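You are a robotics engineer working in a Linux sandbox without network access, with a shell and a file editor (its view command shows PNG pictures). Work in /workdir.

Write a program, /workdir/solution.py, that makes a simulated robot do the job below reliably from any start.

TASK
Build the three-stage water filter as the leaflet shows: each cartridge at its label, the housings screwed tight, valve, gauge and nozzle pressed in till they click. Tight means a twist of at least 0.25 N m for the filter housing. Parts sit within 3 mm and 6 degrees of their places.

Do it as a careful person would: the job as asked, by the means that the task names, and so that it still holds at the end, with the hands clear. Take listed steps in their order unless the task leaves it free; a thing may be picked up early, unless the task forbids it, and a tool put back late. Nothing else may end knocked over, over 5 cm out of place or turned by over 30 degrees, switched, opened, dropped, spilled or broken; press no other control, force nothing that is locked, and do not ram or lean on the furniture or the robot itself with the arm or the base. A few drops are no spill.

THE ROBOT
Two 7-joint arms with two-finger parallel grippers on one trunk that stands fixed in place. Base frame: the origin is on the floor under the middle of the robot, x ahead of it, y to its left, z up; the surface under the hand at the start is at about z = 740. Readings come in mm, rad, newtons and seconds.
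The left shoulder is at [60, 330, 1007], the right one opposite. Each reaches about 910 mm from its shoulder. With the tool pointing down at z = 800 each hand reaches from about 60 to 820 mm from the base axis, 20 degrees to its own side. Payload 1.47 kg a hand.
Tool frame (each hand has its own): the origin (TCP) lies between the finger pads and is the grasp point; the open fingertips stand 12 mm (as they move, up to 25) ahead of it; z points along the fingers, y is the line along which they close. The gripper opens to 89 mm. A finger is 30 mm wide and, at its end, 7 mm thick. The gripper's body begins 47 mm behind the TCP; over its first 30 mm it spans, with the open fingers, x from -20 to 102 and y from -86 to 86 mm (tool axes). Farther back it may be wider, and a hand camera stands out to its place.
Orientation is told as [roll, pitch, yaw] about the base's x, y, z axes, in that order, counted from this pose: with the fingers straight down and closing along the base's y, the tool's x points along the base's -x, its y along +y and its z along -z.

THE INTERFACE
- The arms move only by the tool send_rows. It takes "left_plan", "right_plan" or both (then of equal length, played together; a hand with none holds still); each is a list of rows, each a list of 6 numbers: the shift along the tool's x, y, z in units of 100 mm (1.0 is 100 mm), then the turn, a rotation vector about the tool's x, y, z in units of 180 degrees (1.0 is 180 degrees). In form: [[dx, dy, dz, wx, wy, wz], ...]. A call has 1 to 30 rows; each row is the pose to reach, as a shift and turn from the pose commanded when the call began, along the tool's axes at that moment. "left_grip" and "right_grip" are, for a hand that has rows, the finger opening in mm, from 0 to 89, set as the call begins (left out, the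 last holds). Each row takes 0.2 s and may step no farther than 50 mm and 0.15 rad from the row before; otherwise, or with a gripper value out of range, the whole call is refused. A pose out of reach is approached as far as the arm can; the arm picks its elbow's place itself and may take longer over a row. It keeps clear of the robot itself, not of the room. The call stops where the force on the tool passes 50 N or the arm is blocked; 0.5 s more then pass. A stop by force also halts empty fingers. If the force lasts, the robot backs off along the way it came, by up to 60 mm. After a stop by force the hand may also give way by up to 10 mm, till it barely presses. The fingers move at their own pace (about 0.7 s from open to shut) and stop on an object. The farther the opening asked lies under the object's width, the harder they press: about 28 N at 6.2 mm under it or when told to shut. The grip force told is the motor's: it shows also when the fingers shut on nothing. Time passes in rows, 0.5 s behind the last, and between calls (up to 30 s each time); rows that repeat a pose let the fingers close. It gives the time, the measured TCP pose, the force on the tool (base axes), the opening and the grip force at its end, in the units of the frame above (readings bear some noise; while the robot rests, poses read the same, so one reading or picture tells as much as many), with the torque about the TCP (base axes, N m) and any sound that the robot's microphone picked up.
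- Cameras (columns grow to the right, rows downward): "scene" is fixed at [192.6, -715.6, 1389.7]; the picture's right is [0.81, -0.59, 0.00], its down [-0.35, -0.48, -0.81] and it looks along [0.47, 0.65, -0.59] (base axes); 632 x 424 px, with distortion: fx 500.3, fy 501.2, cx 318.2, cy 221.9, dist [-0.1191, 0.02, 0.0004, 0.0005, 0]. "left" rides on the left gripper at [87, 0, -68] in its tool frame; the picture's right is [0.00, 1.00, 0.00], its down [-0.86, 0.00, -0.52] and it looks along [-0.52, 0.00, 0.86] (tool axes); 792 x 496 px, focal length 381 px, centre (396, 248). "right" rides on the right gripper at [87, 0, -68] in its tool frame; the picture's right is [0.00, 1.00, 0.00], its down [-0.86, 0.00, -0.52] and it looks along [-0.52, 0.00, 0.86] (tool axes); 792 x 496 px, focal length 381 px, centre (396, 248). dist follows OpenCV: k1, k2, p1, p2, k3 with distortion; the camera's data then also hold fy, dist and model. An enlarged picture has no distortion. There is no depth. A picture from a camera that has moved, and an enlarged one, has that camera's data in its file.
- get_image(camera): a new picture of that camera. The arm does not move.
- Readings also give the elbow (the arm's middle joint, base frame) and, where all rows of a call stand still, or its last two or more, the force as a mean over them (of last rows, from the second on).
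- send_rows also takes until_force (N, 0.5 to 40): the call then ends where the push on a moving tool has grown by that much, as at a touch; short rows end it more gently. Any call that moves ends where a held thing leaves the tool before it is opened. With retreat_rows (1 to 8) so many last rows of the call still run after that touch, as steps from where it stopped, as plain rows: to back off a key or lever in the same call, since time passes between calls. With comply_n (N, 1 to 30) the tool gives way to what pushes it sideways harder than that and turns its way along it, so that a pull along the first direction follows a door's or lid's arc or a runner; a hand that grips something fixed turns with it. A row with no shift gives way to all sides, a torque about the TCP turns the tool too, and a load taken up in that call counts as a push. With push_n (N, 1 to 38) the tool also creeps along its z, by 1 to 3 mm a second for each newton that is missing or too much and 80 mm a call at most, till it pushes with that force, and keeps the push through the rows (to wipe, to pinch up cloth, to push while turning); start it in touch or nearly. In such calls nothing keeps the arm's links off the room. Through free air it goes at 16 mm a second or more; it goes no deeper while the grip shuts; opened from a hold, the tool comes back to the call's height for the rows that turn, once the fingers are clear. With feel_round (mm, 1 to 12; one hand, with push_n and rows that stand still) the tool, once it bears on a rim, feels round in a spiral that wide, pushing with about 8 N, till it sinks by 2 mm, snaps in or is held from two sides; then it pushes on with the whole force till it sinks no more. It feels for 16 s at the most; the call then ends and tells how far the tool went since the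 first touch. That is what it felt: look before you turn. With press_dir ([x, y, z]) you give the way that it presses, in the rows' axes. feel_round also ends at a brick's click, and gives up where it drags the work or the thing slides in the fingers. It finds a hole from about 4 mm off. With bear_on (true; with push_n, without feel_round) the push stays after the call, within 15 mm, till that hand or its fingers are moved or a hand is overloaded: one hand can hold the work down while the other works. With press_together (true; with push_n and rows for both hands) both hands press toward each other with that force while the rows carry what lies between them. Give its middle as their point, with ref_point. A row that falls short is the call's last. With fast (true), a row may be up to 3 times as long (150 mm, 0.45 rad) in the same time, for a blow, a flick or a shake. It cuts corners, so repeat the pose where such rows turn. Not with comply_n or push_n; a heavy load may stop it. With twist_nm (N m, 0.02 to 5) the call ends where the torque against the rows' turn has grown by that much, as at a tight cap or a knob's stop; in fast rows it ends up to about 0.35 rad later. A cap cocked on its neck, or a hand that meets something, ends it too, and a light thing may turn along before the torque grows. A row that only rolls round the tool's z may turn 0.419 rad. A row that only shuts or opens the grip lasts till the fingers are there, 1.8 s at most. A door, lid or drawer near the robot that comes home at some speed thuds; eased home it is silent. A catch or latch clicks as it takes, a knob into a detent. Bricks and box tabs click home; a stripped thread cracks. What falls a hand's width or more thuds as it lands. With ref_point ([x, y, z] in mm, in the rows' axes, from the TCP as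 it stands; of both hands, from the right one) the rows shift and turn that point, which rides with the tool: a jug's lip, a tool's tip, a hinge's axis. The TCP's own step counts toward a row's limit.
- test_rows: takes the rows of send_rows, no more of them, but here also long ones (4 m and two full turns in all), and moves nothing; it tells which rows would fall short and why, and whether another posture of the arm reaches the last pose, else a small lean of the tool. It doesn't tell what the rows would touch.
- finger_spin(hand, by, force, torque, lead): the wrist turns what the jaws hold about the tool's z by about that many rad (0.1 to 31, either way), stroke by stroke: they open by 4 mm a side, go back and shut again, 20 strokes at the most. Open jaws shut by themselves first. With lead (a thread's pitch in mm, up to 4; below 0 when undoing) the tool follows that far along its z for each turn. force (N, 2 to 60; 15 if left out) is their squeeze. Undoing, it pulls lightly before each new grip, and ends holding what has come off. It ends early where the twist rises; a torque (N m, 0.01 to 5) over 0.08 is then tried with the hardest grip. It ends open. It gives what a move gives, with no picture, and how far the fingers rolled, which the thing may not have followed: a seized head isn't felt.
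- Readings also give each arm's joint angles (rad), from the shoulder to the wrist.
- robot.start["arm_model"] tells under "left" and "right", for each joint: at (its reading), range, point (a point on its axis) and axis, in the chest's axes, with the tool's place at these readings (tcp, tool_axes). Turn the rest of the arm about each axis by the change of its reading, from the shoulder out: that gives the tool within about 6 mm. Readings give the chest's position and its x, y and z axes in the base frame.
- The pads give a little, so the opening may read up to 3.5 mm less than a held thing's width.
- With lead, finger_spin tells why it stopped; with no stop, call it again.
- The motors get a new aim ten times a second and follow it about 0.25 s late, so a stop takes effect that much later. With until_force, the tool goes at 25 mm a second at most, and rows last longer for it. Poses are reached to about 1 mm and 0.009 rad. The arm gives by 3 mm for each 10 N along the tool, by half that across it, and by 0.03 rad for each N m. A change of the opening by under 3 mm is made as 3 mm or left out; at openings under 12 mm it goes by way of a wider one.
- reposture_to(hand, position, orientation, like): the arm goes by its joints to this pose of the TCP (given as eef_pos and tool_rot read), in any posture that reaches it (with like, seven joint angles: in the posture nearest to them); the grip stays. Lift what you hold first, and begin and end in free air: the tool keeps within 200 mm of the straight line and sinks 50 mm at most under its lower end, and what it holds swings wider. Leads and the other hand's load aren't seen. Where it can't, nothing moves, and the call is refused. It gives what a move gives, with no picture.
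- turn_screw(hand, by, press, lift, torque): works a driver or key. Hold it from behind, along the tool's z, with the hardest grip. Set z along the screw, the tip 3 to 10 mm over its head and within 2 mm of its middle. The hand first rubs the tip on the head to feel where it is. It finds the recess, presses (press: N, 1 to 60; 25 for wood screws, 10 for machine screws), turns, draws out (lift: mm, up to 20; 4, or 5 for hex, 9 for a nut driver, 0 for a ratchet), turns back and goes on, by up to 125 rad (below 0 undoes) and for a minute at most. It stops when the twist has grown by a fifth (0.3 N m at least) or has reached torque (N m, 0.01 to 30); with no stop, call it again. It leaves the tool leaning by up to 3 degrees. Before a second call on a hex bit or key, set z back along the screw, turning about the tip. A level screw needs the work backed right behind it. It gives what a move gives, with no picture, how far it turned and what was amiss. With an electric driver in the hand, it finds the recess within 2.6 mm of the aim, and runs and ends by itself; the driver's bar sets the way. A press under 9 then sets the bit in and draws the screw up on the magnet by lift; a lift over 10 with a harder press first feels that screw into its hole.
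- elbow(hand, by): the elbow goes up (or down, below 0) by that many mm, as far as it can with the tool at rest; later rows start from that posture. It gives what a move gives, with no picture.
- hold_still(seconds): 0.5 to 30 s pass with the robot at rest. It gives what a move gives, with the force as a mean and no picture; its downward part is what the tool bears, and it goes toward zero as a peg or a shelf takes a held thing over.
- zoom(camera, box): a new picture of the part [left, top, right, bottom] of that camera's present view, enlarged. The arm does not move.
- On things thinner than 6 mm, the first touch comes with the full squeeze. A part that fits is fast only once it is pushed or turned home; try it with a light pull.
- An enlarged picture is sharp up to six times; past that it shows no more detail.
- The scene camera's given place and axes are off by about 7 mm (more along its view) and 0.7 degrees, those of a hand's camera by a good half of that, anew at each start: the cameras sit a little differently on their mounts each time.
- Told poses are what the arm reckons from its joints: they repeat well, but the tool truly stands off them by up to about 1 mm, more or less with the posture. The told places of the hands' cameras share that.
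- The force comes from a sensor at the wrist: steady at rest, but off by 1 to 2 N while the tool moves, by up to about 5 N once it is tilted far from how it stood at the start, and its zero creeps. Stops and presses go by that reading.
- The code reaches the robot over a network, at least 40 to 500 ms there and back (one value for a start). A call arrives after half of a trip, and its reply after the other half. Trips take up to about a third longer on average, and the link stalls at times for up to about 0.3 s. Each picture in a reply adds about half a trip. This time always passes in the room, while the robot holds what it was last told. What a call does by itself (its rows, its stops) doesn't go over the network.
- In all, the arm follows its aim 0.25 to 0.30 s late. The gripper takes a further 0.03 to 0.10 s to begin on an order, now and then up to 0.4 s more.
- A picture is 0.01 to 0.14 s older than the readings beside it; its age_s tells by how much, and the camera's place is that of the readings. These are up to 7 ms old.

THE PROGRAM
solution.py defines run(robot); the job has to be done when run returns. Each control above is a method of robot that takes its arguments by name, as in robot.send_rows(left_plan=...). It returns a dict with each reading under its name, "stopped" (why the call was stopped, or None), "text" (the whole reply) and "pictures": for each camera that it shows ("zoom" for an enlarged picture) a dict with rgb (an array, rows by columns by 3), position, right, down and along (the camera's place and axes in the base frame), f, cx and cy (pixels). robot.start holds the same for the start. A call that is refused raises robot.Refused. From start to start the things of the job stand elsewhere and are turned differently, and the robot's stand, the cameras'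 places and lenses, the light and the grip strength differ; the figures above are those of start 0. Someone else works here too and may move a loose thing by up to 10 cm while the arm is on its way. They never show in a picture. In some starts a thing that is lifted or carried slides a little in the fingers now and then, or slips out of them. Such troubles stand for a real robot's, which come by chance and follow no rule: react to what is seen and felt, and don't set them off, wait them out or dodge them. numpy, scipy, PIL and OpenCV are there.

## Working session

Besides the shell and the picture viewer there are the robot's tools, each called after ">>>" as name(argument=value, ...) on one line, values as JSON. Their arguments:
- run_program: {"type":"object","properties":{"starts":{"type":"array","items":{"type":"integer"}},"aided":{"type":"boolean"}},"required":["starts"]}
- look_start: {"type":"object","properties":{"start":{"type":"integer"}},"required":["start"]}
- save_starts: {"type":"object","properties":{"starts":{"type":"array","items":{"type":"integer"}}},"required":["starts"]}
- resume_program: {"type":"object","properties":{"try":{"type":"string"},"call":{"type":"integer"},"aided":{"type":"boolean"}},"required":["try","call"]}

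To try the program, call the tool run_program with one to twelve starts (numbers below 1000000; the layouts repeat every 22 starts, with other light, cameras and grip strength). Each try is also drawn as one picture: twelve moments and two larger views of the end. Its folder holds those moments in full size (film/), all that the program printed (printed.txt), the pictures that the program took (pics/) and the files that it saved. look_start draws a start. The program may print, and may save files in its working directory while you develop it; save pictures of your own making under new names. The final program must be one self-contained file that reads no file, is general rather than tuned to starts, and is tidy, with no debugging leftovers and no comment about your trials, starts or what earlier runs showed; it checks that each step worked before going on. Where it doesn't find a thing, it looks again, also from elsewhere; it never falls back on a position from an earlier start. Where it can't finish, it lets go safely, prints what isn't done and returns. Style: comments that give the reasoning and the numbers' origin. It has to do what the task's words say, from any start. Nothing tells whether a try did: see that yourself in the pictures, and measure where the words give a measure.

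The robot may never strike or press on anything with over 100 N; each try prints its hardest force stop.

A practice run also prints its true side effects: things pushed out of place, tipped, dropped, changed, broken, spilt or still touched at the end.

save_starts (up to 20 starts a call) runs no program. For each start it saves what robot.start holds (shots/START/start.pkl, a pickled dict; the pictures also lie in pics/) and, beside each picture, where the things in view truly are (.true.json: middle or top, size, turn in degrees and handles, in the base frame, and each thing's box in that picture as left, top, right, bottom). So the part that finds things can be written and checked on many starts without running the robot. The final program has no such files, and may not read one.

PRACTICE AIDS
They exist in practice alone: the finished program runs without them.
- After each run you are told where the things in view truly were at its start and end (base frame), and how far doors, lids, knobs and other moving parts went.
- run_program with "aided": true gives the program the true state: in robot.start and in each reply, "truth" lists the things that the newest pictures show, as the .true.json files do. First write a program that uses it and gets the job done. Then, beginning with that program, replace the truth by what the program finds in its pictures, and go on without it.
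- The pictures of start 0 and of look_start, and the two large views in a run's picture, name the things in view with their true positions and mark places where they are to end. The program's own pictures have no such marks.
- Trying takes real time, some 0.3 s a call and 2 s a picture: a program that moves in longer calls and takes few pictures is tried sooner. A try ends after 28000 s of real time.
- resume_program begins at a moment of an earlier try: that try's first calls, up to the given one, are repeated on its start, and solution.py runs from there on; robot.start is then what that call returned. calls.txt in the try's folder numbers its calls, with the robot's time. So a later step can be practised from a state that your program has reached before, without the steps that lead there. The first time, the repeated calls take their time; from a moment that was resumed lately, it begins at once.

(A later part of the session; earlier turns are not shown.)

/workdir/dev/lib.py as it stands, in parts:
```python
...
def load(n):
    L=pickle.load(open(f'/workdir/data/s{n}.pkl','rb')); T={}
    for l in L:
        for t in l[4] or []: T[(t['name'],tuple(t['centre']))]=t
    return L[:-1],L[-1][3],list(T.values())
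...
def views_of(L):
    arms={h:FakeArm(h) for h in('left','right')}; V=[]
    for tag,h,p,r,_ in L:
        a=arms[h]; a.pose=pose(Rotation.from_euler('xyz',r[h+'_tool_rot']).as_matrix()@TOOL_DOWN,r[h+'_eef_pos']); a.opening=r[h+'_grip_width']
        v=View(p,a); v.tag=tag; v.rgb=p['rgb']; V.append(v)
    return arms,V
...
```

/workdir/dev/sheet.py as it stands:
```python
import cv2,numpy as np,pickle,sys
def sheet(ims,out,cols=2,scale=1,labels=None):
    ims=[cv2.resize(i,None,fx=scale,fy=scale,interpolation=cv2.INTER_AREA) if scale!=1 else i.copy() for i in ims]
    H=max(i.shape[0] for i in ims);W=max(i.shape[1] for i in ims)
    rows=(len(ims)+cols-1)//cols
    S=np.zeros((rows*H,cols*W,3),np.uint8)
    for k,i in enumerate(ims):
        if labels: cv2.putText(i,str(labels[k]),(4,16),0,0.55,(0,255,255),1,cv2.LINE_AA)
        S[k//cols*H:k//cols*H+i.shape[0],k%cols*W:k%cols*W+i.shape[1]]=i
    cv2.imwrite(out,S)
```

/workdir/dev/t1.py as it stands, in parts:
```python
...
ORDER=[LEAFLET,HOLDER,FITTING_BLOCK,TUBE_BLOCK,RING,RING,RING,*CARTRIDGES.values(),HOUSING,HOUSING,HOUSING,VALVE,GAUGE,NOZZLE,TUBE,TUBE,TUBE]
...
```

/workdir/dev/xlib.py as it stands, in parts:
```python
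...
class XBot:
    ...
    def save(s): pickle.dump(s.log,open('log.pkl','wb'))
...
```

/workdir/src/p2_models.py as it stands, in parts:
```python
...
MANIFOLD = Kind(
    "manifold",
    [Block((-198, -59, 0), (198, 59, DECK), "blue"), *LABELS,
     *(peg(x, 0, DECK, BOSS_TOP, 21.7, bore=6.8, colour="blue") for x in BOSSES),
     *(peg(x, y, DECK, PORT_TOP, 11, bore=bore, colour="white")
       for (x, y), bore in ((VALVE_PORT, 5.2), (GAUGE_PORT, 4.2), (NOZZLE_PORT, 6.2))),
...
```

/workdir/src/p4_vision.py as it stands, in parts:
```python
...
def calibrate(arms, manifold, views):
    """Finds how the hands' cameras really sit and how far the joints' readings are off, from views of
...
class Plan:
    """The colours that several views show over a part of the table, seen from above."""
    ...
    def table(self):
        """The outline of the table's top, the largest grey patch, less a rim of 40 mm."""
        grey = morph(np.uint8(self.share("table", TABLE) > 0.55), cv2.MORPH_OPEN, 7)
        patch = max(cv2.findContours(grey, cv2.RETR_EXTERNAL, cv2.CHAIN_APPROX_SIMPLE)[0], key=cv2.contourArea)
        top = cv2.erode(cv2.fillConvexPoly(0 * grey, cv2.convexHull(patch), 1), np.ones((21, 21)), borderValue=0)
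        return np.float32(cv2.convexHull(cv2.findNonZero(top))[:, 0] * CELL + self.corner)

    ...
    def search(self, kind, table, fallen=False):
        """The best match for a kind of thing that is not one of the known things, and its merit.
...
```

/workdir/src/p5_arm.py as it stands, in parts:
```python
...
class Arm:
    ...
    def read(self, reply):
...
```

View /workdir/runs/075_start6023/film.png

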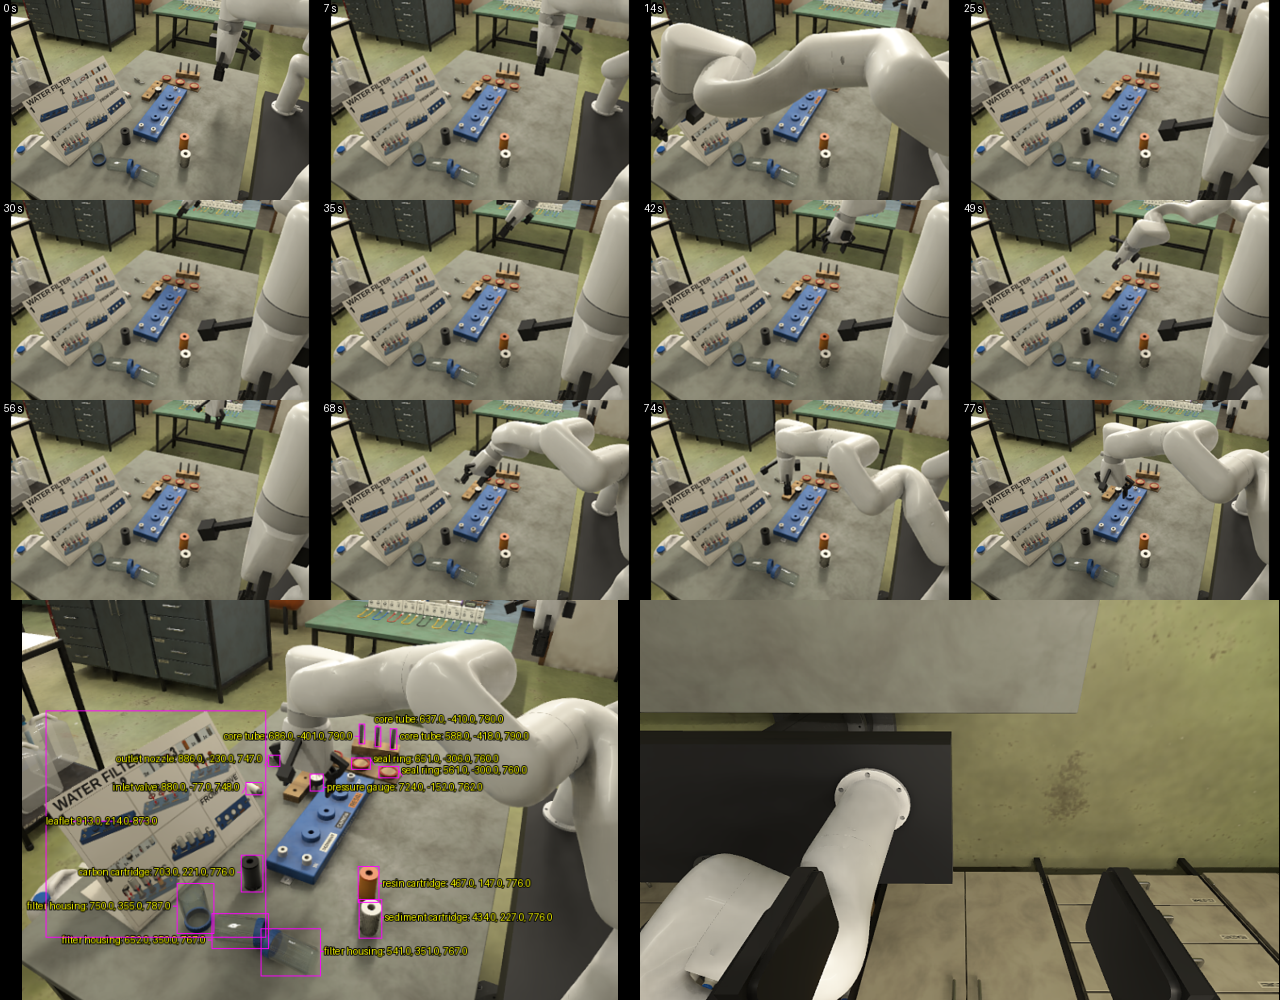

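```bash
cd /workdir; cat dev/lib.py | head -60; cat > dev/mem.py <<'E'
import resource
exec(open('/workdir/dev/t1.py').read().split("if __name__")[0])
def rss(): return resource.getrusage(resource.RUSAGE_SELF).ru_maxrss//1024
print('after import',rss())
n=int(sys.argv[1])
L,st,T=load(n); print('loaded',rss())
arms,V=views_of(L); print('views',len(V),rss())
S=[v for v in V if v.tag=='survey']; LOW,HIGH=(150,-1050),(1150,1050)
P=Plan(S,[],LOW,HIGH); table=P.table(); m,M=P.search(MANIFOLD,table); del P; print('manifold',rss())
calibrate(list(arms.values()),M,V); print('calibrated',rss())
known=[M]
for k in ORDER:
    m,t=Plan(S,known,LOW,HIGH).search(k,table); known.append(t); print(k.name,rss())
E
python3 dev/mem.py 3
```

```text
import os
import sys,pickle,time,glob,os
sys.path.insert(0,'/workdir/dev')
from sheet import sheet
PARTS=sorted(glob.glob('/workdir/src/p*.py'))
exec(compile(''.join(open(p).read() for p in PARTS),'/workdir/v/all.py','exec')); open('/workdir/v/all.py','w').write(''.join(open(p).read() for p in PARTS))
np.set_printoptions(precision=2,suppress=True,linewidth=170)
def load(n):
    L=pickle.load(open(f'/workdir/data/s{n}.pkl','rb')); T={}
    for l in L:
        for t in l[4] or []: T[(t['name'],tuple(t['centre']))]=t
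    return L[:-1],L[-1][3],list(T.values())
_MODEL=pickle.load(open('/workdir/runs/069_start4013/state48.pkl','rb'))['model']
CHAINS={h:Chain(_MODEL[h],shift(0.1,0,1007)) for h in('left','right')}
class FakeArm:
    correction_at=Arm.correction_at
    def __init__(s,h): s.name=h; s.mounting=np.eye(4); s.offsets=np.zeros(7); s.chain=CHAINS[h]; s.q=None; s._told=None
    @property
    def told(s): return s.pose if s._told is None else s._told
    @property
    def joints(s): return s.chain.solve(s.told)[0][0] if s.q is None else s.q
def views_of(L):
    arms={h:FakeArm(h) for h in('left','right')}; V=[]
    for tag,h,p,r,_ in L:
        a=arms[h]; a.pose=pose(Rotation.from_euler('xyz',r[h+'_tool_rot']).as_matrix()@TOOL_DOWN,r[h+'_eef_pos']); a.opening=r[h+'_grip_width']
        v=View(p,a); v.tag=tag; v.rgb=p['rgb']; V.append(v)
    return arms,V
def draw(v,things,crop=None,zoom=1):
    im=np.ascontiguousarray(v.rgb[...,::-1]).copy()
    if zoom!=1: im=cv2.resize(im,None,fx=zoom,fy=zoom,interpolation=cv2.INTER_CUBIC)
    for t in things:
        e=Edges(t,v,[o for o in things if o is not t]); d,w=e.nearest(3)
        for u,dd,ww in zip(e.pixels,d,w):
            u=(u+.5)*zoom-.5; cv2.circle(im,(int(u[0]*16),int(u[1]*16)),14,(0,255,0) if ww>.4 and abs(dd)<1.5 else (255,0,255),-1,cv2.LINE_AA,4)
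    if crop is not None:
        c=(v.project(np.array([crop[0]]))[0][0]*zoom).astype(int); h=crop[1]
        im=cv2.copyMakeBorder(im,2*h,2*h,2*h,2*h,0); c=np.clip(c,-h,np.array(v.size)*zoom+h-1).astype(int)+2*h; im=im[c[1]-h:c[1]+h,c[0]-h:c[0]+h].copy()
    return im
after import 85
loaded 101
views 14 332
manifold 401
calibrated 401
leaflet 401
seal holder 401
fitting block 401
tube block 401
seal ring 401
seal ring 401
seal ring 401
sediment cartridge 401
carbon cartridge 401
resin cartridge 401
filter housing 401
filter housing 401
filter housing 401
inlet valve 401
pressure gauge 411
outlet nozzle 411
core tube 411
core tube 411
core tube 411
```

```bash
cd /workdir; cat dev/shim.py; grep -l "is blocked" runs/*/printed.txt; grep -h "blocked" runs/0[5-7]*/log.txt | cut -c1-400 | head -20
```

```text
# ======================= development shim =======================
import pickle, time, sys, traceback
np.set_printoptions(precision=1, suppress=True, linewidth=200)
KINDS = {k.name: k for k in [MANIFOLD, *STOCK]}
DROPKINDS = [k.name for k in (RING, TUBE, *CARTRIDGES.values(), HOUSING, VALVE, GAUGE, NOZZLE)]
class Dev:
    calls = 0; pics = []; job = None; truth = {}; pending = None; t = 0; depth = 0
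def log(*a): print('  ' * Dev.depth + ' '.join(str(x) for x in a))
def snap():
    return [(t.kind.name, t.pose.copy(), t.fitted) for t in Dev.job.things]
def flush():
    if Dev.pending is not None:
        Dev.pending['after'] = snap(); Dev.pending = None
def err(thing):
    T = Dev.truth.get(thing.kind.name) or []
    if not T: return ''
    c = min(T, key=lambda x: np.linalg.norm(np.array(x['centre']) - thing.middle))
    return f"err {thing.middle - np.array(c['centre'])} tilt {math.degrees(tilt_of(thing.pose)):.0f}/{c['tilt']} yaw {math.degrees(yaw_of(thing.pose)):.0f}/{c['yaw']}"
class Proxy:
    def __init__(s, r):
        s._r = r; s.Refused = r.Refused; s.start = dict(r.start)
    def __getattr__(s, name):
        def f(**kw):
            flush()
            try: rep = getattr(s._r, name)(**kw)
            except s._r.Refused as e:
                Dev.calls += 1; log('#', Dev.calls, name, 'REFUSED', str(e)[:200]); raise
            Dev.calls += 1; Dev.t = rep.get('time', Dev.t)
            h = kw.get('hand') or kw.get('camera') or ('left' if 'left_plan' in kw else 'right')
            if name in ('get_image', 'zoom'):
                Dev.truth = {}
                for t in rep.get('truth') or []: Dev.truth.setdefault(t['name'], []).append(t)
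                a = [a for a in Dev.job.arms if a.name == h][0]; p = dict(rep['pictures'][h if name == 'get_image' else 'zoom']); p['rgb'] = cv2.imencode('.png', p['rgb'])[1]
                Dev.pending = dict(call=Dev.calls, pic=p, arm=h, pose=a.pose.copy(), opening=a.opening, mounting=a.mounting.copy(), joints=a.joints.copy(), told=a.told.copy(), offsets=a.offsets.copy(), before=snap(), truth=rep.get('truth'), where=sys._getframe(2).f_code.co_name, load=a.load and Dev.job.things.index(a.load))
                Dev.pics.append(Dev.pending); log('#', Dev.calls, 'picture', len(Dev.pics) - 1, h, Dev.pending['where'])
            else:
                opt = {k: (round(v, 2) if isinstance(v, float) else v) for k, v in kw.items() if k not in ('left_plan', 'right_plan', 'hand', 'position', 'orientation', 'like', 'press_dir')}
                extra = [l for l in rep['text'].split('\n') if l and not l.startswith(('stops so', 'left_', 'right_', 'chest', 'time', 'left joints', 'right joints', 'stopped'))]
                log('#', Dev.calls, f'{Dev.t:.0f}s', h[0].upper(), name[:4], len(kw.get(h + '_plan', '')) or '', opt or '', np.array(rep[h + '_eef_pos']), 'F', np.array(rep[h + '_wrist_force']), 'Tz', rep[h + '_ft_torque'][2], 'w', rep[h + '_grip_width'], (rep['stopped'] or '')[:230], extra or '')
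            if DROPS and name in ('send_rows', 'reposture_to') and Dev.job:
                a = [a for a in Dev.job.arms if a.name == h][0]
                if a.load and not a.load.fitted and Dev.drops.get(a.load.kind.name) and not rep['stopped'] and (not LATE or any(f.name in ('lower', 'settle') for f in traceback.extract_stack()) and any(f.name == 'guide' for f in traceback.extract_stack())):
                    Dev.drops[a.load.kind.name][0] -= 1
                    if Dev.drops[a.load.kind.name][0] <= 0:
                        Dev.drops[a.load.kind.name].pop(0)
                        rep = dict(s._r.send_rows(**{h + '_plan': [[0] * 6], h + '_grip': min(89, a.opening + 25)})); Dev.calls += 1
                        rep['stopped'] = 'left the tool'; log('#', Dev.calls, 'TEST DROP', a.load.kind.name, np.array(rep[h + '_eef_pos']))
            return rep
        return f
def traced(cls, name, say):
    old = cls.__dict__[name]; static = isinstance(old, staticmethod); old = old.__func__ if static else old
    def new(*a, **k):
        log('>', name, *[x.kind.name for x in a if isinstance(x, (Thing, Place))]); Dev.depth += 1
        try: r = old(*a, **k)
        finally: Dev.depth -= 1
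        if say: log('<', name, say(r, *a))
        return r
    setattr(cls, name, staticmethod(new) if static else new)
def lean_of(T): return round(math.degrees(math.acos(min(1, -T[2, 2]))))
def mv(m): return m and f'{m.pick.arm.name} lean {lean_of(m.pick.tool)}/{lean_of(m.put.tool)} cost {m.cost:.1f} w {m.grip.width:.0f} s {math.degrees(m.grip.swing):.0f} o {m.pick.opening:.0f} back {m.pick.back}/{m.put.back}'
traced(Hands, 'come_to', lambda r, s, t, p: f'{mv(r)} {err(t)}')
traced(Hands, 'cock', lambda r, s, t, *a: f'off {t.middle - s.peg_under(t) if s.peg_under(t) is not None else None} {err(t)}')
traced(Hands, 'measure_load', lambda r, s, a, v, *x: f'{a.load.pose[:3,3]} share {edge_share(a.load,[v],s.things) or 0:.2f} {err(a.load)}')
traced(Job, 'mouth', lambda r, s, p, v: f'{r[0] - p.frame[:3,3]}')
traced(Job, 'seen_at', lambda r, s, t, p, v: f'merit {r:.2f} {err(t)}')
traced(Bench, 'take_stock', lambda r, s, *a: f'missing {[k.name for k in s.missing()]}')
traced(Hands, 'set_fingers_on', lambda r, *a: f'{r[1] - TABLE:.1f}')
traced(Job, 'inspect', lambda r, s, p: f'foot {p.thing.pose[2,3]:.1f} {err(p.thing)}')
traced(Arm, 'press', None)
for c, n in ((Job, 'insert'), (Job, 'lower'), (Job, 'tighten'), (Job, 'seat'), (Job, 'recover'), (Hands, 'set_down'), (Hands, 'take'), (Job, 'prepare'), (Job, 'make_room'), (Hands, 'slide'), (Hands, 'rake'), (Job, 'feel_in_place')): traced(c, n, None)
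_cal = calibrate
def calibrate(arms, m, views):
    _cal(arms, m, views); log('calibrated', m.pose[:2, 3], *[f'{a.name} {a.mounting[:3,3]} {a.offsets[:6] * 1000} share {edge_share(m, [v for v in views if v.arm is a][-4:], ()):.2f}' for a in arms])
_gone = Bench.gone
def gone(s, thing, views, *a):
    before = thing.middle; r = _gone(s, thing, views, *a); d = np.linalg.norm(thing.middle - before)
    if r or d > 1.5: log('gone?', thing.kind.name, r, f'moved {d:.1f}', err(thing))
    return r
Bench.gone = gone
def save_state(j, tag):
    st = dict(things=snap(), table=j.table, mount=[a.mounting for a in j.arms], offsets=[a.offsets for a in j.arms], model=j.arms[0].robot.start['arm_model'], call=Dev.calls,
              places=[(p.kind.name, p.frame, p.entry, p.rest, p.home, j.things.index(p.thing) if p.thing in j.things else None, p.done) for p in j.places])
    pickle.dump(st, open(f'state{Dev.calls}.pkl', 'wb')); print(f'== {tag} call {Dev.calls} t {Dev.t:.0f} cpu {time.process_time():.0f}')
_persist = Job.persist
def persist(s, step, *a):
    if a and isinstance(a[0], Place) and a[0].done: return
    if s.places: save_state(s, ''.join(f' {s.places.index(p)} {p.kind.name}' for p in a if isinstance(p, Place)))
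    if a and isinstance(a[0], Place) and s.places.index(a[0]) >= UNTIL: raise KeyboardInterrupt
    return _persist(s, step, *a)
Job.persist = persist
_init = Job.__init__
def init(s, robot):
    _init(s, robot); Dev.job = s
    if RESUME:
        st = pickle.load(open(RESUME, 'rb')); Dev.calls = st['call']
        for k, p, f in st['things']: t = Thing(KINDS[k], p); t.fitted = f; s.things.append(t)
        s.manifold, s.table, s.room.cruise = s.things[0], st['table'], CRUISE
        for a, m, o in zip(s.arms, st['mount'], st.get('offsets', np.zeros((2, 7)))): a.mounting, a.offsets = m, o
        for k, fr, e, r, h, i, d in st['places']:
            p = Place(KINDS[k], fr, e, r, h); p.thing, p.done = None if i is None else s.things[i], d; s.places.append(p)
        s.survey = lambda: None; s.lay_out = lambda v: None
        if s.places[3].done: s.prepare = lambda: None
Job.__init__ = init
_build = Job.build
def build(s):
    try: _build(s)
    except Trouble: raise
    except Exception: print(traceback.format_exc()); raise
Job.build = build
_run = run
def run(robot):
    r = Proxy(robot)
    rng = np.random.default_rng(int(abs(sum(r.start['left_eef_pos'])) * 10) + SEED); Dev.drops = {}
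    for k in rng.choice(len(DROPKINDS), DROPS, replace=False): Dev.drops[DROPKINDS[k]] = [int(rng.integers(1, 3) if LATE else rng.integers(2, 8))]
    if RESUME: r.start['arm_model'] = pickle.load(open(RESUME, 'rb'))['model']
    out = sys.stdout; f = open('log.txt', 'w')
    class Tee:
        def write(s, x):
            f.write(x); f.flush()
            if x.startswith(('Trying', 'Giving', 'Not ', 'Traceback', 'END')): out.write(f'[{Dev.calls}] ' + x + '\n')
        def flush(s): pass
    sys.stdout = Tee()
    try: _run(r)
    except KeyboardInterrupt: pass
    except Exception: print(traceback.format_exc())
    finally:
        print(f'END calls {Dev.calls} t {Dev.t:.0f} cpu {time.process_time():.0f} pics {len(Dev.pics)}'); sys.stdout = out; flush(); pickle.dump(Dev.pics, open('pics.pkl', 'wb'))
runs/047_start8/printed.txt
runs/075_start6026/printed.txt
```

```bash
cd /workdir; grep -B12 -A6 "is blocked" runs/047_start8/log.txt | cut -c1-330 | head -40; python3 - <<'E'
import json,glob,os,numpy as np
r='runs/075_start6026'
calls=[l.split() for l in open(r+'/calls.txt')]
im=[c for c in calls if c[-1]=='get_image']
fs=sorted(glob.glob(r+'/pics/*.json'),key=lambda f:int(os.path.basename(f).split('_')[0]))
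print(len(im),len(fs)); print(open(fs[5]).read())
fs=fs[len(fs)-len(im):]
for c,f in zip(im,fs):
    j=json.load(open(f)); p=np.array(j['position']); a=np.array(j['along']); t=(p[2]-740)/-a[2]
    print(c[0],c[1],os.path.basename(f)[:-5],p.round(),'d',round(t),(p+t*a)[:2].round())
E
```

```text
    # 375 827s R send 3  [ 609.5 -407.7  962.3] F [ 0.8 -0.4  0.5] Tz -0.01 w 0.0  
==  10 filter housing call 375 t 827 cpu 89
> take filter housing
  > come_to filter housing
    # 376 857s R send 1 {'right_grip': 65.75} [ 609.7 -407.6  962.5] F [1.  0.1 0.5] Tz 0.0 w 65.9  
    # 377 859s R repo   [ 575.1 -808.3  891.5] F [ 0.8 -0.2  0.7] Tz 0.0 w 65.9  ['the right upper arm leant on something, up to 28 N']
    # 378 860s R send 2  [ 575.6 -808.3  847.2] F [0.7 0.2 0.6] Tz 0.0 w 65.9  ['the right upper arm leant on something, up to 29 N']
    # 379 picture 63 right come_to
    gone? filter housing False moved 2.0 err [-0.9 -1.1  0. ] tilt 90/90 yaw -13/-65.0
  < come_to right lean 0/0 cost 1.1 w 52 s 0 o 66 back 0/0 err [-0.1 -0.7  0. ] tilt 90/90 yaw -65/-117.0
  # 380 861s R send 1  [ 575.7 -809.   847. ] F [0.6 0.3 0.4] Tz 0.0 w 65.9  ['the right upper arm leant on something, up to 28 N']
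  # 381 868s R send 28 {'until_force': 5} [ 573.  -804.9  799.7] F [ 0.4 -0.1  0.4] Tz 0.0 w 65.9 stopped in row 27 (right hand): the arm was blocked (upper arm on something outside); the commanded pose is now the measured one ['the right upper arm leant on something, up to 51 N', 'hardest press of base, trunk or arm so far: 51 
Trying again, as the right arm is blocked.
> recover
  # 382 869s R send 1 {'right_grip': 79.9} [ 573.2 -804.8  800.4] F [0.5 0.1 0.5] Tz 0.0 w 79.9  ['the right upper arm leant on something, up to 11 N', 'hardest press of base, trunk or arm so far: 51 N']
  # 383 870s R send 4  [ 573.2 -804.7  889.4] F [0.9 0.  0.7] Tz 0.0 w 79.9  ['the right upper arm leant on something, up to 9 N', 'hardest press of base, trunk or arm so far: 51 N']
  # 384 873s R repo   [ 472.9 -804.4  980.1] F [1.1 0.2 0.7] Tz -0.03 w 79.9  ['hardest press of base, trunk or arm so far: 51 N']
  # 385 874s R send 1 {'right_grip': 89.0} [ 473.4 -804.8  980.6] F [0.9 0.3 0.6] Tz -0.04 w 88.8  ['hardest press of base, trunk or arm so far: 51 N']
  # 386 picture 64 right pictures_from
119 122
{"position": [780.0, 169.9, 1199.7], "right": [-0.0004, -1.0, 0.0016], "down": [-1.0, 0.0004, 0.0012], "along": [-0.0012, -0.0016, -1.0], "f": 381.2, "cx": 396.0, "cy": 248.0, "age_s": 0.08}
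7 11.1 008_left [ 480.  560. 1200.] d 460 [479. 561.]
9 13.2 011_left [ 781.  520. 1199.] d 459 [779. 520.]
11 15.1 013_left [ 780.  170. 1200.] d 460 [779. 169.]
14 18.0 016_left [ 480.  171. 1200.] d 460 [480. 168.]
18 23.0 021_right [ 480. -559. 1200.] d 460 [ 478. -559.]
20 25.1 024_right [ 780. -518. 1199.] d 459 [ 778. -519.]
22 27.1 026_right [ 780. -169. 1200.] d 460 [ 780. -169.]
25 30.2 030_right [ 480. -169. 1200.] d 460 [ 478. -170.]
28 37.2 034_right [ 565.  -96. 1001.] d 305 [644.  40.]
30 39.4 036_right [ 705.  -96. 1001.] d 304 [626.  39.]
33 42.6 040_right [ 570.   25. 1033.] d 301 [643.  26.]
36 48.0 044_right [ 564.  146. 1001.] d 305 [644.   9.]
41 56.4 050_left [ 636.  -14. 1002.] d 305 [636. 143.]
44 62.2 054_left [ 571.  124. 1032.] d 301 [643. 125.]
47 65.7 058_left [ 776.  125. 1000.] d 304 [619. 124.]
49 68.4 060_left [ 635.  265. 1001.] d 305 [636. 107.]
54 106.6 067_left [ 405. -239.  926.] d 218 [ 504. -183.]
61 121.4 075_left [ 401. -231.  913.] d 215 [ 529. -229.]
66 126.7 081_left [ 404. -220.  929.] d 221 [ 516. -194.]
78 150.2 095_left [730. 158. 913.] d 202 [629. 131.]
80 151.4 098_left [732. 159. 893.] d 179 [642. 135.]
87 161.7 106_left [731. 158. 950.] d 246 [608. 126.]
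94 176.1 114_right [ 559. -130.  927.] d 219 [ 560. -243.]
101 190.6 123_right [ 549. -130.  914.] d 216 [ 613. -242.]
107 199.2 130_right [ 563. -302.  929.] d 221 [ 569. -188.]
118 221.2 142_right [665. -15. 912.] d 201 [611.  75.]
120 222.5 145_right [665. -16. 893.] d 179 [617.  64.]
127 233.6 152_right [665. -16. 948.] d 243 [600.  93.]
132 242.0 158_right [ 696. -131.  927.] d 219 [ 640. -230.]
139 256.5 166_right [ 688. -128.  914.] d 216 [ 687. -257.]
144 261.7 171_right [ 680. -131.  929.] d 221 [ 652. -243.]
155 284.0 184_right [550. -13. 912.] d 201 [649. -43.]
157 285.4 186_right [549. -13. 892.] d 178 [637. -39.]
165 297.2 194_right [548. -13. 948.] d 243 [669. -50.]
170 333.4 200_right [763. -21. 952.] d 220 [790.  31.]
178 348.7 209_right [781. -53. 953.] d 221 [807.  -0.]
184 361.6 215_right [ 713. -432.  918.] d 371 [ 568. -141.]
192 378.9 224_right [583.  61. 910.] d 351 [735. 328.]
200 394.1 233_right [583.  61. 946.] d 413 [762. 372.]
204 399.5 237_right [ 668. -382.  947.] d 299 [ 861. -285.]
212 415.0 246_right [587. -18. 939.] d 287 [691. 162.]
220 429.7 254_right [588. -17. 973.] d 328 [703. 184.]
224 434.0 259_right [ 617. -378.  946.] d 299 [ 811. -282.]
234 456.2 270_right [536. -17. 938.] d 287 [743. -16.]
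242 473.2 278_right [537. -18. 974.] d 331 [771. -18.]
250 486.8 287_left [663. 311. 920.] d 261 [827. 216.]
258 504.8 295_left [692.  68. 991.] d 362 [562. 294.]
267 529.6 305_left [691.  69. 964.] d 323 [575. 270.]
271 535.7 310_left [660. 303. 920.] d 259 [821. 395.]
277 550.2 316_left [537.  72. 991.] d 363 [800.  72.]
287 577.1 327_left [538.  69. 965.] d 325 [772.  69.]
292 584.5 332_left [520. 294. 920.] d 259 [333. 294.]
298 599.7 339_left [588.  72. 992.] d 365 [ 720. -156.]
307 624.8 348_left [587.  72. 964.] d 325 [ 705. -131.]
325 666.1 368_left [739. 560. 945.] d 205 [737. 556.]
333 681.9 376_left [668. 264. 907.] d -10195 [ 3275. 10119.]
344 708.6 388_left [668. 263. 876.] d -5671 [2119. 5743.]
363 819.7 408_left [596. 576. 952.] d 224 [628. 641.]
372 838.6 418_left [583. -29. 946.] d 638 [883. 495.]
382 864.7 428_left [583. -29. 918.] d 536 [835. 409.]
400 971.1 447_left [772. 427. 888.] d 213 [619. 429.]
410 990.0 457_left [ 605.  -53. 1046.] d 425 [814. 156.]
424 1024.6 472_left [ 574.  -86. 1029.] d 401 [768. 113.]
448 1143.9 497_left [761.  57. 905.] d 193 [738. 154.]
457 1164.4 507_left [634. 321. 935.] d 376 [567.   6.]
461 1172.7 511_left [634. 320. 908.] d 320 [577.  53.]
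477 1192.4 527_left [ 672.  135. 1012.] d 317 [591. 276.]
480 1197.2 530_left [ 565.  211. 1038.] d 308 [630. 247.]
482 1199.6 532_left [ 715.  298. 1012.] d 317 [575. 215.]
485 1205.1 535_left [613. 238. 985.] d 245 [612. 239.]
496 1225.4 546_left [ 672.  135. 1011.] d 317 [590. 277.]
499 1230.3 550_left [ 565.  211. 1039.] d 308 [629. 247.]
501 1232.7 552_left [ 716.  298. 1012.] d 318 [574. 215.]
504 1238.1 555_left [613. 238. 985.] d 245 [612. 237.]
525 1264.2 576_left [ 672.  135. 1012.] d 317 [591. 277.]
528 1269.0 579_left [ 565.  210. 1038.] d 307 [629. 247.]
530 1271.4 581_left [ 716.  298. 1011.] d 317 [573. 216.]
533 1276.5 584_left [613. 238. 984.] d 244 [612. 238.]
539 1286.3 590_left [749.  61. 855.] d 360 [1090.   61.]
556 1316.3 610_left [702. 350. 855.] d 358 [616.  22.]
561 1326.2 615_left [702. 350. 817.] d 251 [641. 119.]
569 1337.9 623_left [ 625.  211. 1038.] d 307 [688. 248.]
571 1340.3 625_left [ 776.  298. 1011.] d 317 [634. 215.]
573 1343.1 627_left [ 613.  342. 1012.] d 317 [696. 200.]
576 1346.8 630_left [672. 238. 985.] d 245 [672. 238.]
589 1371.2 644_left [ 625.  211. 1038.] d 307 [690. 247.]
591 1373.6 646_left [ 776.  298. 1012.] d 317 [635. 215.]
593 1376.3 648_left [ 613.  342. 1011.] d 318 [695. 198.]
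596 1379.9 651_left [672. 238. 985.] d 245 [672. 237.]
626 1427.8 681_left [ 625.  211. 1038.] d 307 [689. 248.]
628 1430.1 683_left [ 776.  298. 1012.] d 317 [634. 216.]
630 1432.8 685_left [ 612.  342. 1012.] d 317 [695. 200.]
633 1435.8 689_left [673. 238. 985.] d 245 [673. 237.]
641 1451.0 697_right [ 697. -166.  882.] d 205 [748. -26.]
650 1469.6 706_right [ 578. -110.  932.] d 267 [759. -72.]
670 1525.1 727_right [487.  75. 883.] d 208 [403. -50.]
676 1533.2 733_right [ 606. -298. 1048.] d 360 [ 606. -111.]
679 1536.1 736_right [ 768. -203. 1048.] d 360 [ 606. -110.]
683 1540.5 740_right [ 520. -110. 1090.] d 360 [ 605. -112.]
687 1545.4 744_right [ 700.   52. 1048.] d 360 [ 607. -110.]
694 1560.1 751_left [453.  22. 946.] d 235 [392. -74.]
704 1579.4 761_left [ 528. -155.  866.] d 264 [734. -51.]
709 1588.1 766_left [ 527. -155.  842.] d 209 [690. -72.]
723 1605.2 781_left [ 544.  -42. 1017.] d 317 [ 678. -120.]
726 1608.6 784_left [ 586.  -98. 1038.] d 307 [659. -98.]
728 1610.5 786_left [ 686.  -98. 1040.] d 306 [626. -98.]
731 1614.8 789_left [640. -98. 986.] d 246 [640. -98.]
748 1647.1 806_right [ 639. -215. 1012.] d 317 [639. -52.]
751 1650.6 809_right [ 585.  -96. 1038.] d 307 [658. -96.]
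755 1654.8 813_right [ 759.  -96. 1012.] d 317 [595. -96.]
758 1660.9 816_right [639. -96. 985.] d 245 [640. -97.]
773 1684.7 832_right [ 640. -215. 1011.] d 317 [640. -51.]
776 1688.2 835_right [ 584.  -96. 1038.] d 307 [658. -96.]
780 1692.5 839_right [ 759.  -96. 1012.] d 317 [595. -96.]
783 1698.9 842_right [640. -96. 985.] d 245 [640. -97.]
807 1728.9 866_right [ 639. -216. 1012.] d 317 [640. -52.]
810 1732.3 869_right [ 584.  -96. 1038.] d 307 [658. -96.]
814 1736.5 873_right [ 758.  -96. 1012.] d 317 [595. -97.]
817 1743.5 876_right [640. -96. 986.] d 246 [640. -96.]
```

```bash
cd /workdir; sed -n 640,695p runs/075_start6026/calls.txt | tr '\n' ';'; grep -h -o "[a-z ]*leant on[^']*" runs/0[5-7]*/log.txt | sed 's/up to.*//' | sort | uniq -c; grep -c "leant on" runs/0[5-7]*/log.txt | grep -v ":0"; python3 - <<'E'
from PIL import Image
r='runs/075_start6026/'
import glob
fs=['pics/697_right.png','pics/706_right.png','pics/727_right.png','pics/733_right.png']
o=Image.new('RGB',(1584,992))
for i,f in enumerate(fs): o.paste(Image.open(r+f),(792*(i%2),496*(i//2)))
o.save('v/a.png'); print(sorted(glob.glob(r+'film/*')))
E
```

```text
640 1450.9 s send_rows;641 1451.0 s get_image;642 1452.0 s send_rows;643 1458.2 s send_rows;644 1459.2 s send_rows;645 1461.8 s send_rows;646 1463.5 s send_rows;647 1465.6 s reposture_to;648 1467.9 s reposture_to;649 1469.5 s send_rows;650 1469.6 s get_image;651 1471.6 s send_rows;652 1475.1 s send_rows;653 1476.5 s send_rows;654 1493.7 s send_rows;655 1494.5 s send_rows;656 1496.0 s send_rows;657 1497.2 s send_rows;658 1502.9 s send_rows;659 1504.7 s send_rows;660 1506.6 s reposture_to;661 1508.4 s reposture_to;662 1509.9 s reposture_to;663 1511.5 s send_rows;664 1518.2 s send_rows;665 1520.0 s send_rows;666 1521.1 s send_rows;667 1522.0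 s send_rows;668 1523.0 s send_rows;669 1525.0 s send_rows;670 1525.1 s get_image;671 1526.6 s send_rows;672 1527.8 s send_rows;673 1531.1 s reposture_to;674 1531.9 s send_rows;675 1533.1 s send_rows;676 1533.2 s get_image;677 1535.2 s reposture_to;678 1536.0 s send_rows;679 1536.1 s get_image;680 1537.8 s reposture_to;681 1539.7 s reposture_to;682 1540.5 s send_rows;683 1540.5 s get_image;684 1542.6 s reposture_to;685 1544.5 s reposture_to;686 1545.3 s send_rows;687 1545.4 s get_image;688 1550.3 s reposture_to;689 1552.8 s reposture_to;690 1554.4 s send_rows;691 1557.0 s reposture_to;692 1558.8 s reposture_to;693 1560.0 s send_rows;694 1560.1 s get_image;695 1561.8 s send_rows;['runs/075_start6026/film/00_0s.png', 'runs/075_start6026/film/01_35s.png', 'runs/075_start6026/film/02_100s.png', 'runs/075_start6026/film/03_151s.png', 'runs/075_start6026/film/04_210s.png', 'runs/075_start6026/film/05_328s.png', 'runs/075_start6026/film/06_507s.png', 'runs/075_start6026/film/07_702s.png', 'runs/075_start6026/film/08_1105s.png', 'runs/075_start6026/film/09_1293s.png', 'runs/075_start6026/film/10_1512s.png', 'runs/075_start6026/film/11_1750s.png']
```

View /workdir/v/a.png

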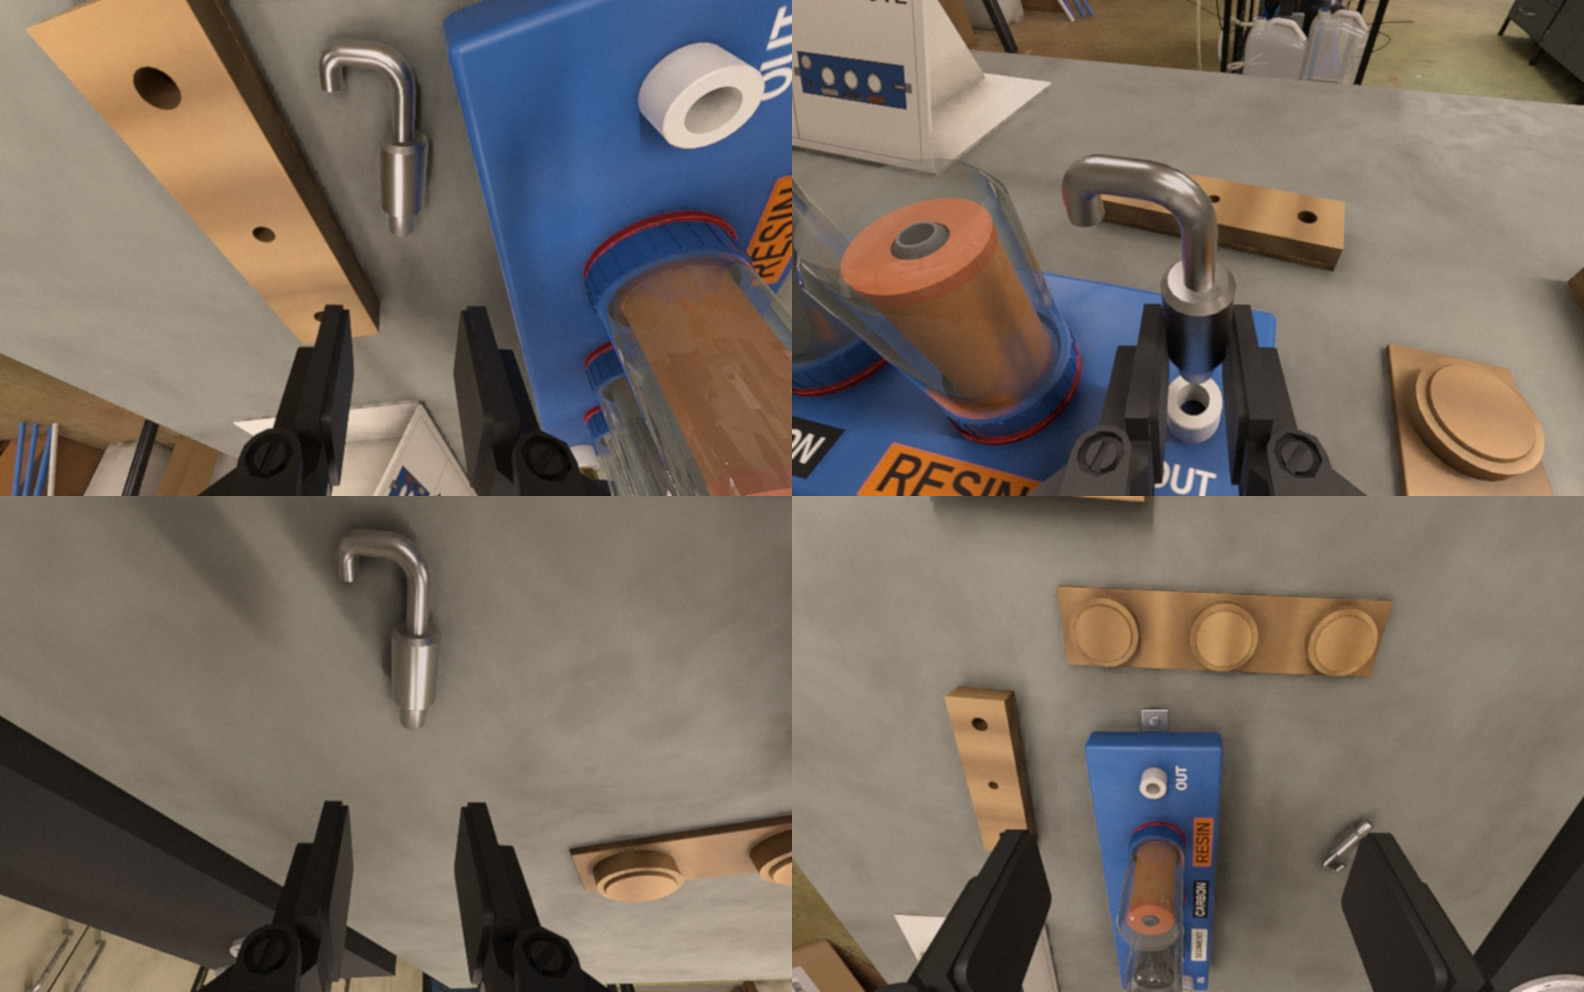

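```bash
cd /workdir; cp solution.py final_075.py; cat > solution.py <<'E'
def run(robot):
    print(robot.start["text"])
E
```

```text
(no output)
```

>>> resume_program(try="075_start6026", call=658)

```text
start 6026: the program ran to its end; ended at 1507 s after 0 calls; force stops 0; side effects: trio nozzle is still touched; picture: runs/076_start6026/film.png
truly, at the start (base frame, mm): seal ring middle [492.0, -217.0, 760.0], turned -91.0 degrees; core tube middle [661.0, -331.0, 790.0], turned -94.0 degrees; sediment cartridge middle [752.0, 259.0, 776.0], turned -34.0 degrees; seal ring middle [582.0, -219.0, 760.0], turned -91.0 degrees; core tube middle [710.0, -335.0, 790.0], turned -94.0 degrees; carbon cartridge middle [749.0, 354.0, 776.0], turned -75.0 degrees; seal ring middle [672.0, -221.0, 760.0], turned -91.0 degrees; core tube middle [760.0, -338.0, 790.0], turned -94.0 degrees; resin cartridge middle [416.0, 293.0, 776.0], turned -132.0 degrees; filter housing middle [605.0, 591.0, 767.0], turned -168.0 degrees; filter housing middle [654.0, 428.0, 767.0], turned -52.0 degrees; filter housing middle [728.0, 539.0, 767.0], turned -168.0 degrees; inlet valve middle [739.0, 147.0, 748.0], turned 14.0 degrees; pressure gauge middle [864.0, 61.0, 762.0], turned 163.0 degrees; outlet nozzle middle [735.0, -95.0, 747.0], turned -20.0 degrees
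truly, at the end (base frame, mm): seal ring middle [641.0, 158.0, 772.0], turned 83.0 degrees; sediment cartridge middle [640.0, 158.0, 820.0], turned 116.0 degrees; seal ring middle [639.0, 69.0, 772.0], turned -60.0 degrees; core tube middle [640.0, -18.0, 814.0], turned -120.0 degrees; carbon cartridge middle [640.0, 69.0, 820.0], turned -104.0 degrees; seal ring middle [639.0, -19.0, 772.0], turned 1.0 degrees; core tube middle [640.0, 70.0, 814.0], turned -60.0 degrees; resin cartridge middle [639.0, -19.0, 820.0], turned -13.0 degrees; filter housing middle [640.0, 70.0, 821.0], turned 58.0 degrees; filter housing middle [640.0, -18.0, 821.0], turned 43.0 degrees; filter housing middle [640.0, 158.0, 821.0], turned -107.0 degrees; inlet valve middle [608.0, 238.0, 804.0], turned -90.0 degrees; pressure gauge middle [672.0, 238.0, 794.0], turned -89.0 degrees; outlet nozzle middle [646.0, -86.0, 827.0], turned 90.0 degrees; seal holder middle [584.0, -219.0, 750.0], turned -92.0 degrees; fitting block middle [792.0, -81.0, 751.0], turned 175.0 degrees
time: 1507.0
left_eef_pos: [250.0, 479.5, 1129.8]
left_tool_rot: [-0.002, 0.003, -3.136]
left_wrist_force: [-0.7, 0.4, 1.1]
left_mean force: [-0.68, 0.51, 1.03]
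left_ft_torque: [-0.07, -0.11, 0.02]
left_grip_width: 88.8
left_grip_force: 0.1
left_joint angles: [-0.632, -0.763, -0.021, 2.204, -0.014, 1.696, -0.642]
left_elbow: [-73.9, 234.1, 1255.1]
right_eef_pos: [626.9, -100.3, 807.0]
right_tool_rot: [-0.009, 1.312, -2.939]
right_wrist_force: [-2.1, 1.0, 8.2]
right_mean force: [-0.29, 1.85, 5.78]
right_ft_torque: [-0.1, 0.05, -0.27]
right_grip_width: 18.5
right_grip_force: 28.2
right_joint angles: [1.054, 1.087, -0.609, 2.196, 0.328, -1.136, 0.539]
right_elbow: [224.0, -101.9, 1104.8]
right joints allow a turn about the tool's z of: [4.712, -5.061]
the right tool went since the first touch: [2.1, -2.0, -0.5]
chest position: [-0.2, -0.0, 1007.1]
chest axes: [[1.0, 0.0, 0.0002], [0.0, 1.0, 0.0], [-0.0002, 0.0, 1.0]]
```

```bash
cd /workdir; cat > solution.py <<'E'
def run(robot):
    print({k: v for k, v in robot.start.items() if k not in ("pictures", "arm_model", "text")})
    robot.get_image(camera="right")
    robot.get_image(camera="scene")
E
```

```text
(no output)
```

>>> resume_program(try="075_start6026", call=658)

```text
start 6026: the program ran to its end; ended at 1507 s after 2 calls; force stops 0; side effects: trio nozzle is still touched; picture: runs/077_start6026/film.png
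truly, at the start (base frame, mm): seal ring middle [492.0, -217.0, 760.0], turned -91.0 degrees; core tube middle [661.0, -331.0, 790.0], turned -94.0 degrees; sediment cartridge middle [752.0, 259.0, 776.0], turned -34.0 degrees; seal ring middle [582.0, -219.0, 760.0], turned -91.0 degrees; core tube middle [710.0, -335.0, 790.0], turned -94.0 degrees; carbon cartridge middle [749.0, 354.0, 776.0], turned -75.0 degrees; seal ring middle [672.0, -221.0, 760.0], turned -91.0 degrees; core tube middle [760.0, -338.0, 790.0], turned -94.0 degrees; resin cartridge middle [416.0, 293.0, 776.0], turned -132.0 degrees; filter housing middle [605.0, 591.0, 767.0], turned -168.0 degrees; filter housing middle [654.0, 428.0, 767.0], turned -52.0 degrees; filter housing middle [728.0, 539.0, 767.0], turned -168.0 degrees; inlet valve middle [739.0, 147.0, 748.0], turned 14.0 degrees; pressure gauge middle [864.0, 61.0, 762.0], turned 163.0 degrees; outlet nozzle middle [735.0, -95.0, 747.0], turned -20.0 degrees
truly, at the end (base frame, mm): sediment cartridge middle [640.0, 158.0, 820.0], turned 116.0 degrees; seal ring middle [639.0, 69.0, 772.0], turned -60.0 degrees; core tube middle [640.0, -18.0, 814.0], turned -120.0 degrees; carbon cartridge middle [640.0, 69.0, 820.0], turned -104.0 degrees; seal ring middle [639.0, -19.0, 772.0], turned 1.0 degrees; resin cartridge middle [639.0, -19.0, 820.0], turned -13.0 degrees; filter housing middle [640.0, 70.0, 821.0], turned 58.0 degrees; filter housing middle [640.0, -18.0, 821.0], turned 43.0 degrees; filter housing middle [640.0, 158.0, 821.0], turned -107.0 degrees; inlet valve middle [608.0, 238.0, 804.0], turned -90.0 degrees; pressure gauge middle [672.0, 238.0, 794.0], turned -89.0 degrees; outlet nozzle middle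 [646.0, -86.0, 827.0], turned 90.0 degrees; seal holder middle [584.0, -219.0, 750.0], turned -92.0 degrees; fitting block middle [792.0, -81.0, 751.0], turned 175.0 degrees; tube block middle [710.0, -335.0, 755.0], turned -94.0 degrees
{'stopped': None, 'time': 1507.0, 'left_eef_pos': [250.0, 479.5, 1129.8], 'left_tool_rot': [-0.002, 0.003, -3.136], 'left_wrist_force': [-0.7, 0.4, 1.1], 'left_mean force': [-0.68, 0.51, 1.03], 'left_ft_torque': [-0.07, -0.11, 0.02], 'left_grip_width': 88.8, 'left_grip_force': 0.1, 'left_joint angles': [-0.632, -0.763, -0.021, 2.204, -0.014, 1.696, -0.642], 'left_elbow': [-73.9, 234.1, 1255.1], 'right_eef_pos': [626.9, -100.3, 807.0], 'right_tool_rot': [-0.009, 1.312, -2.939], 'right_wrist_force': [-2.1, 1.0, 8.2], 'right_mean force': [-0.29, 1.85, 5.78], 'right_ft_torque': [-0.1, 0.05, -0.27], 'right_grip_width': 18.5, 'right_grip_force': 28.2, 'right_joint angles': [1.054, 1.087, -0.609, 2.196, 0.328, -1.136, 0.539], 'right_elbow': [224.0, -101.9, 1104.8], "right joints allow a turn about the tool's z of": [4.712, -5.061], 'the right tool went since the first touch': [2.1, -2.0, -0.5], 'chest position': [-0.2, -0.0, 1007.1], 'chest axes': [[1.0, 0.0, 0.0002], [0.0, 1.0, 0.0], [-0.0002, 0.0, 1.0]]}
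```

```bash
cd /workdir; ls runs/077_start6026/pics; python3 - <<'E'
from PIL import Image
import glob
fs=sorted(glob.glob('runs/077_start6026/pics/*.png'))
a=[f for f in fs if 'scene' in f][-1]; b=[f for f in fs if 'right' in f][-1]
o=Image.new('RGB',(1900,720)); A=Image.open(a); o.paste(A.resize((1100,int(1100*A.size[1]/A.size[0])),Image.LANCZOS),(0,0)); o.paste(Image.open(b),(1104,0)); o.save('v/a.png')
E
```

```text
715_right.json
715_right.png
716_scene.json
716_scene.png
```

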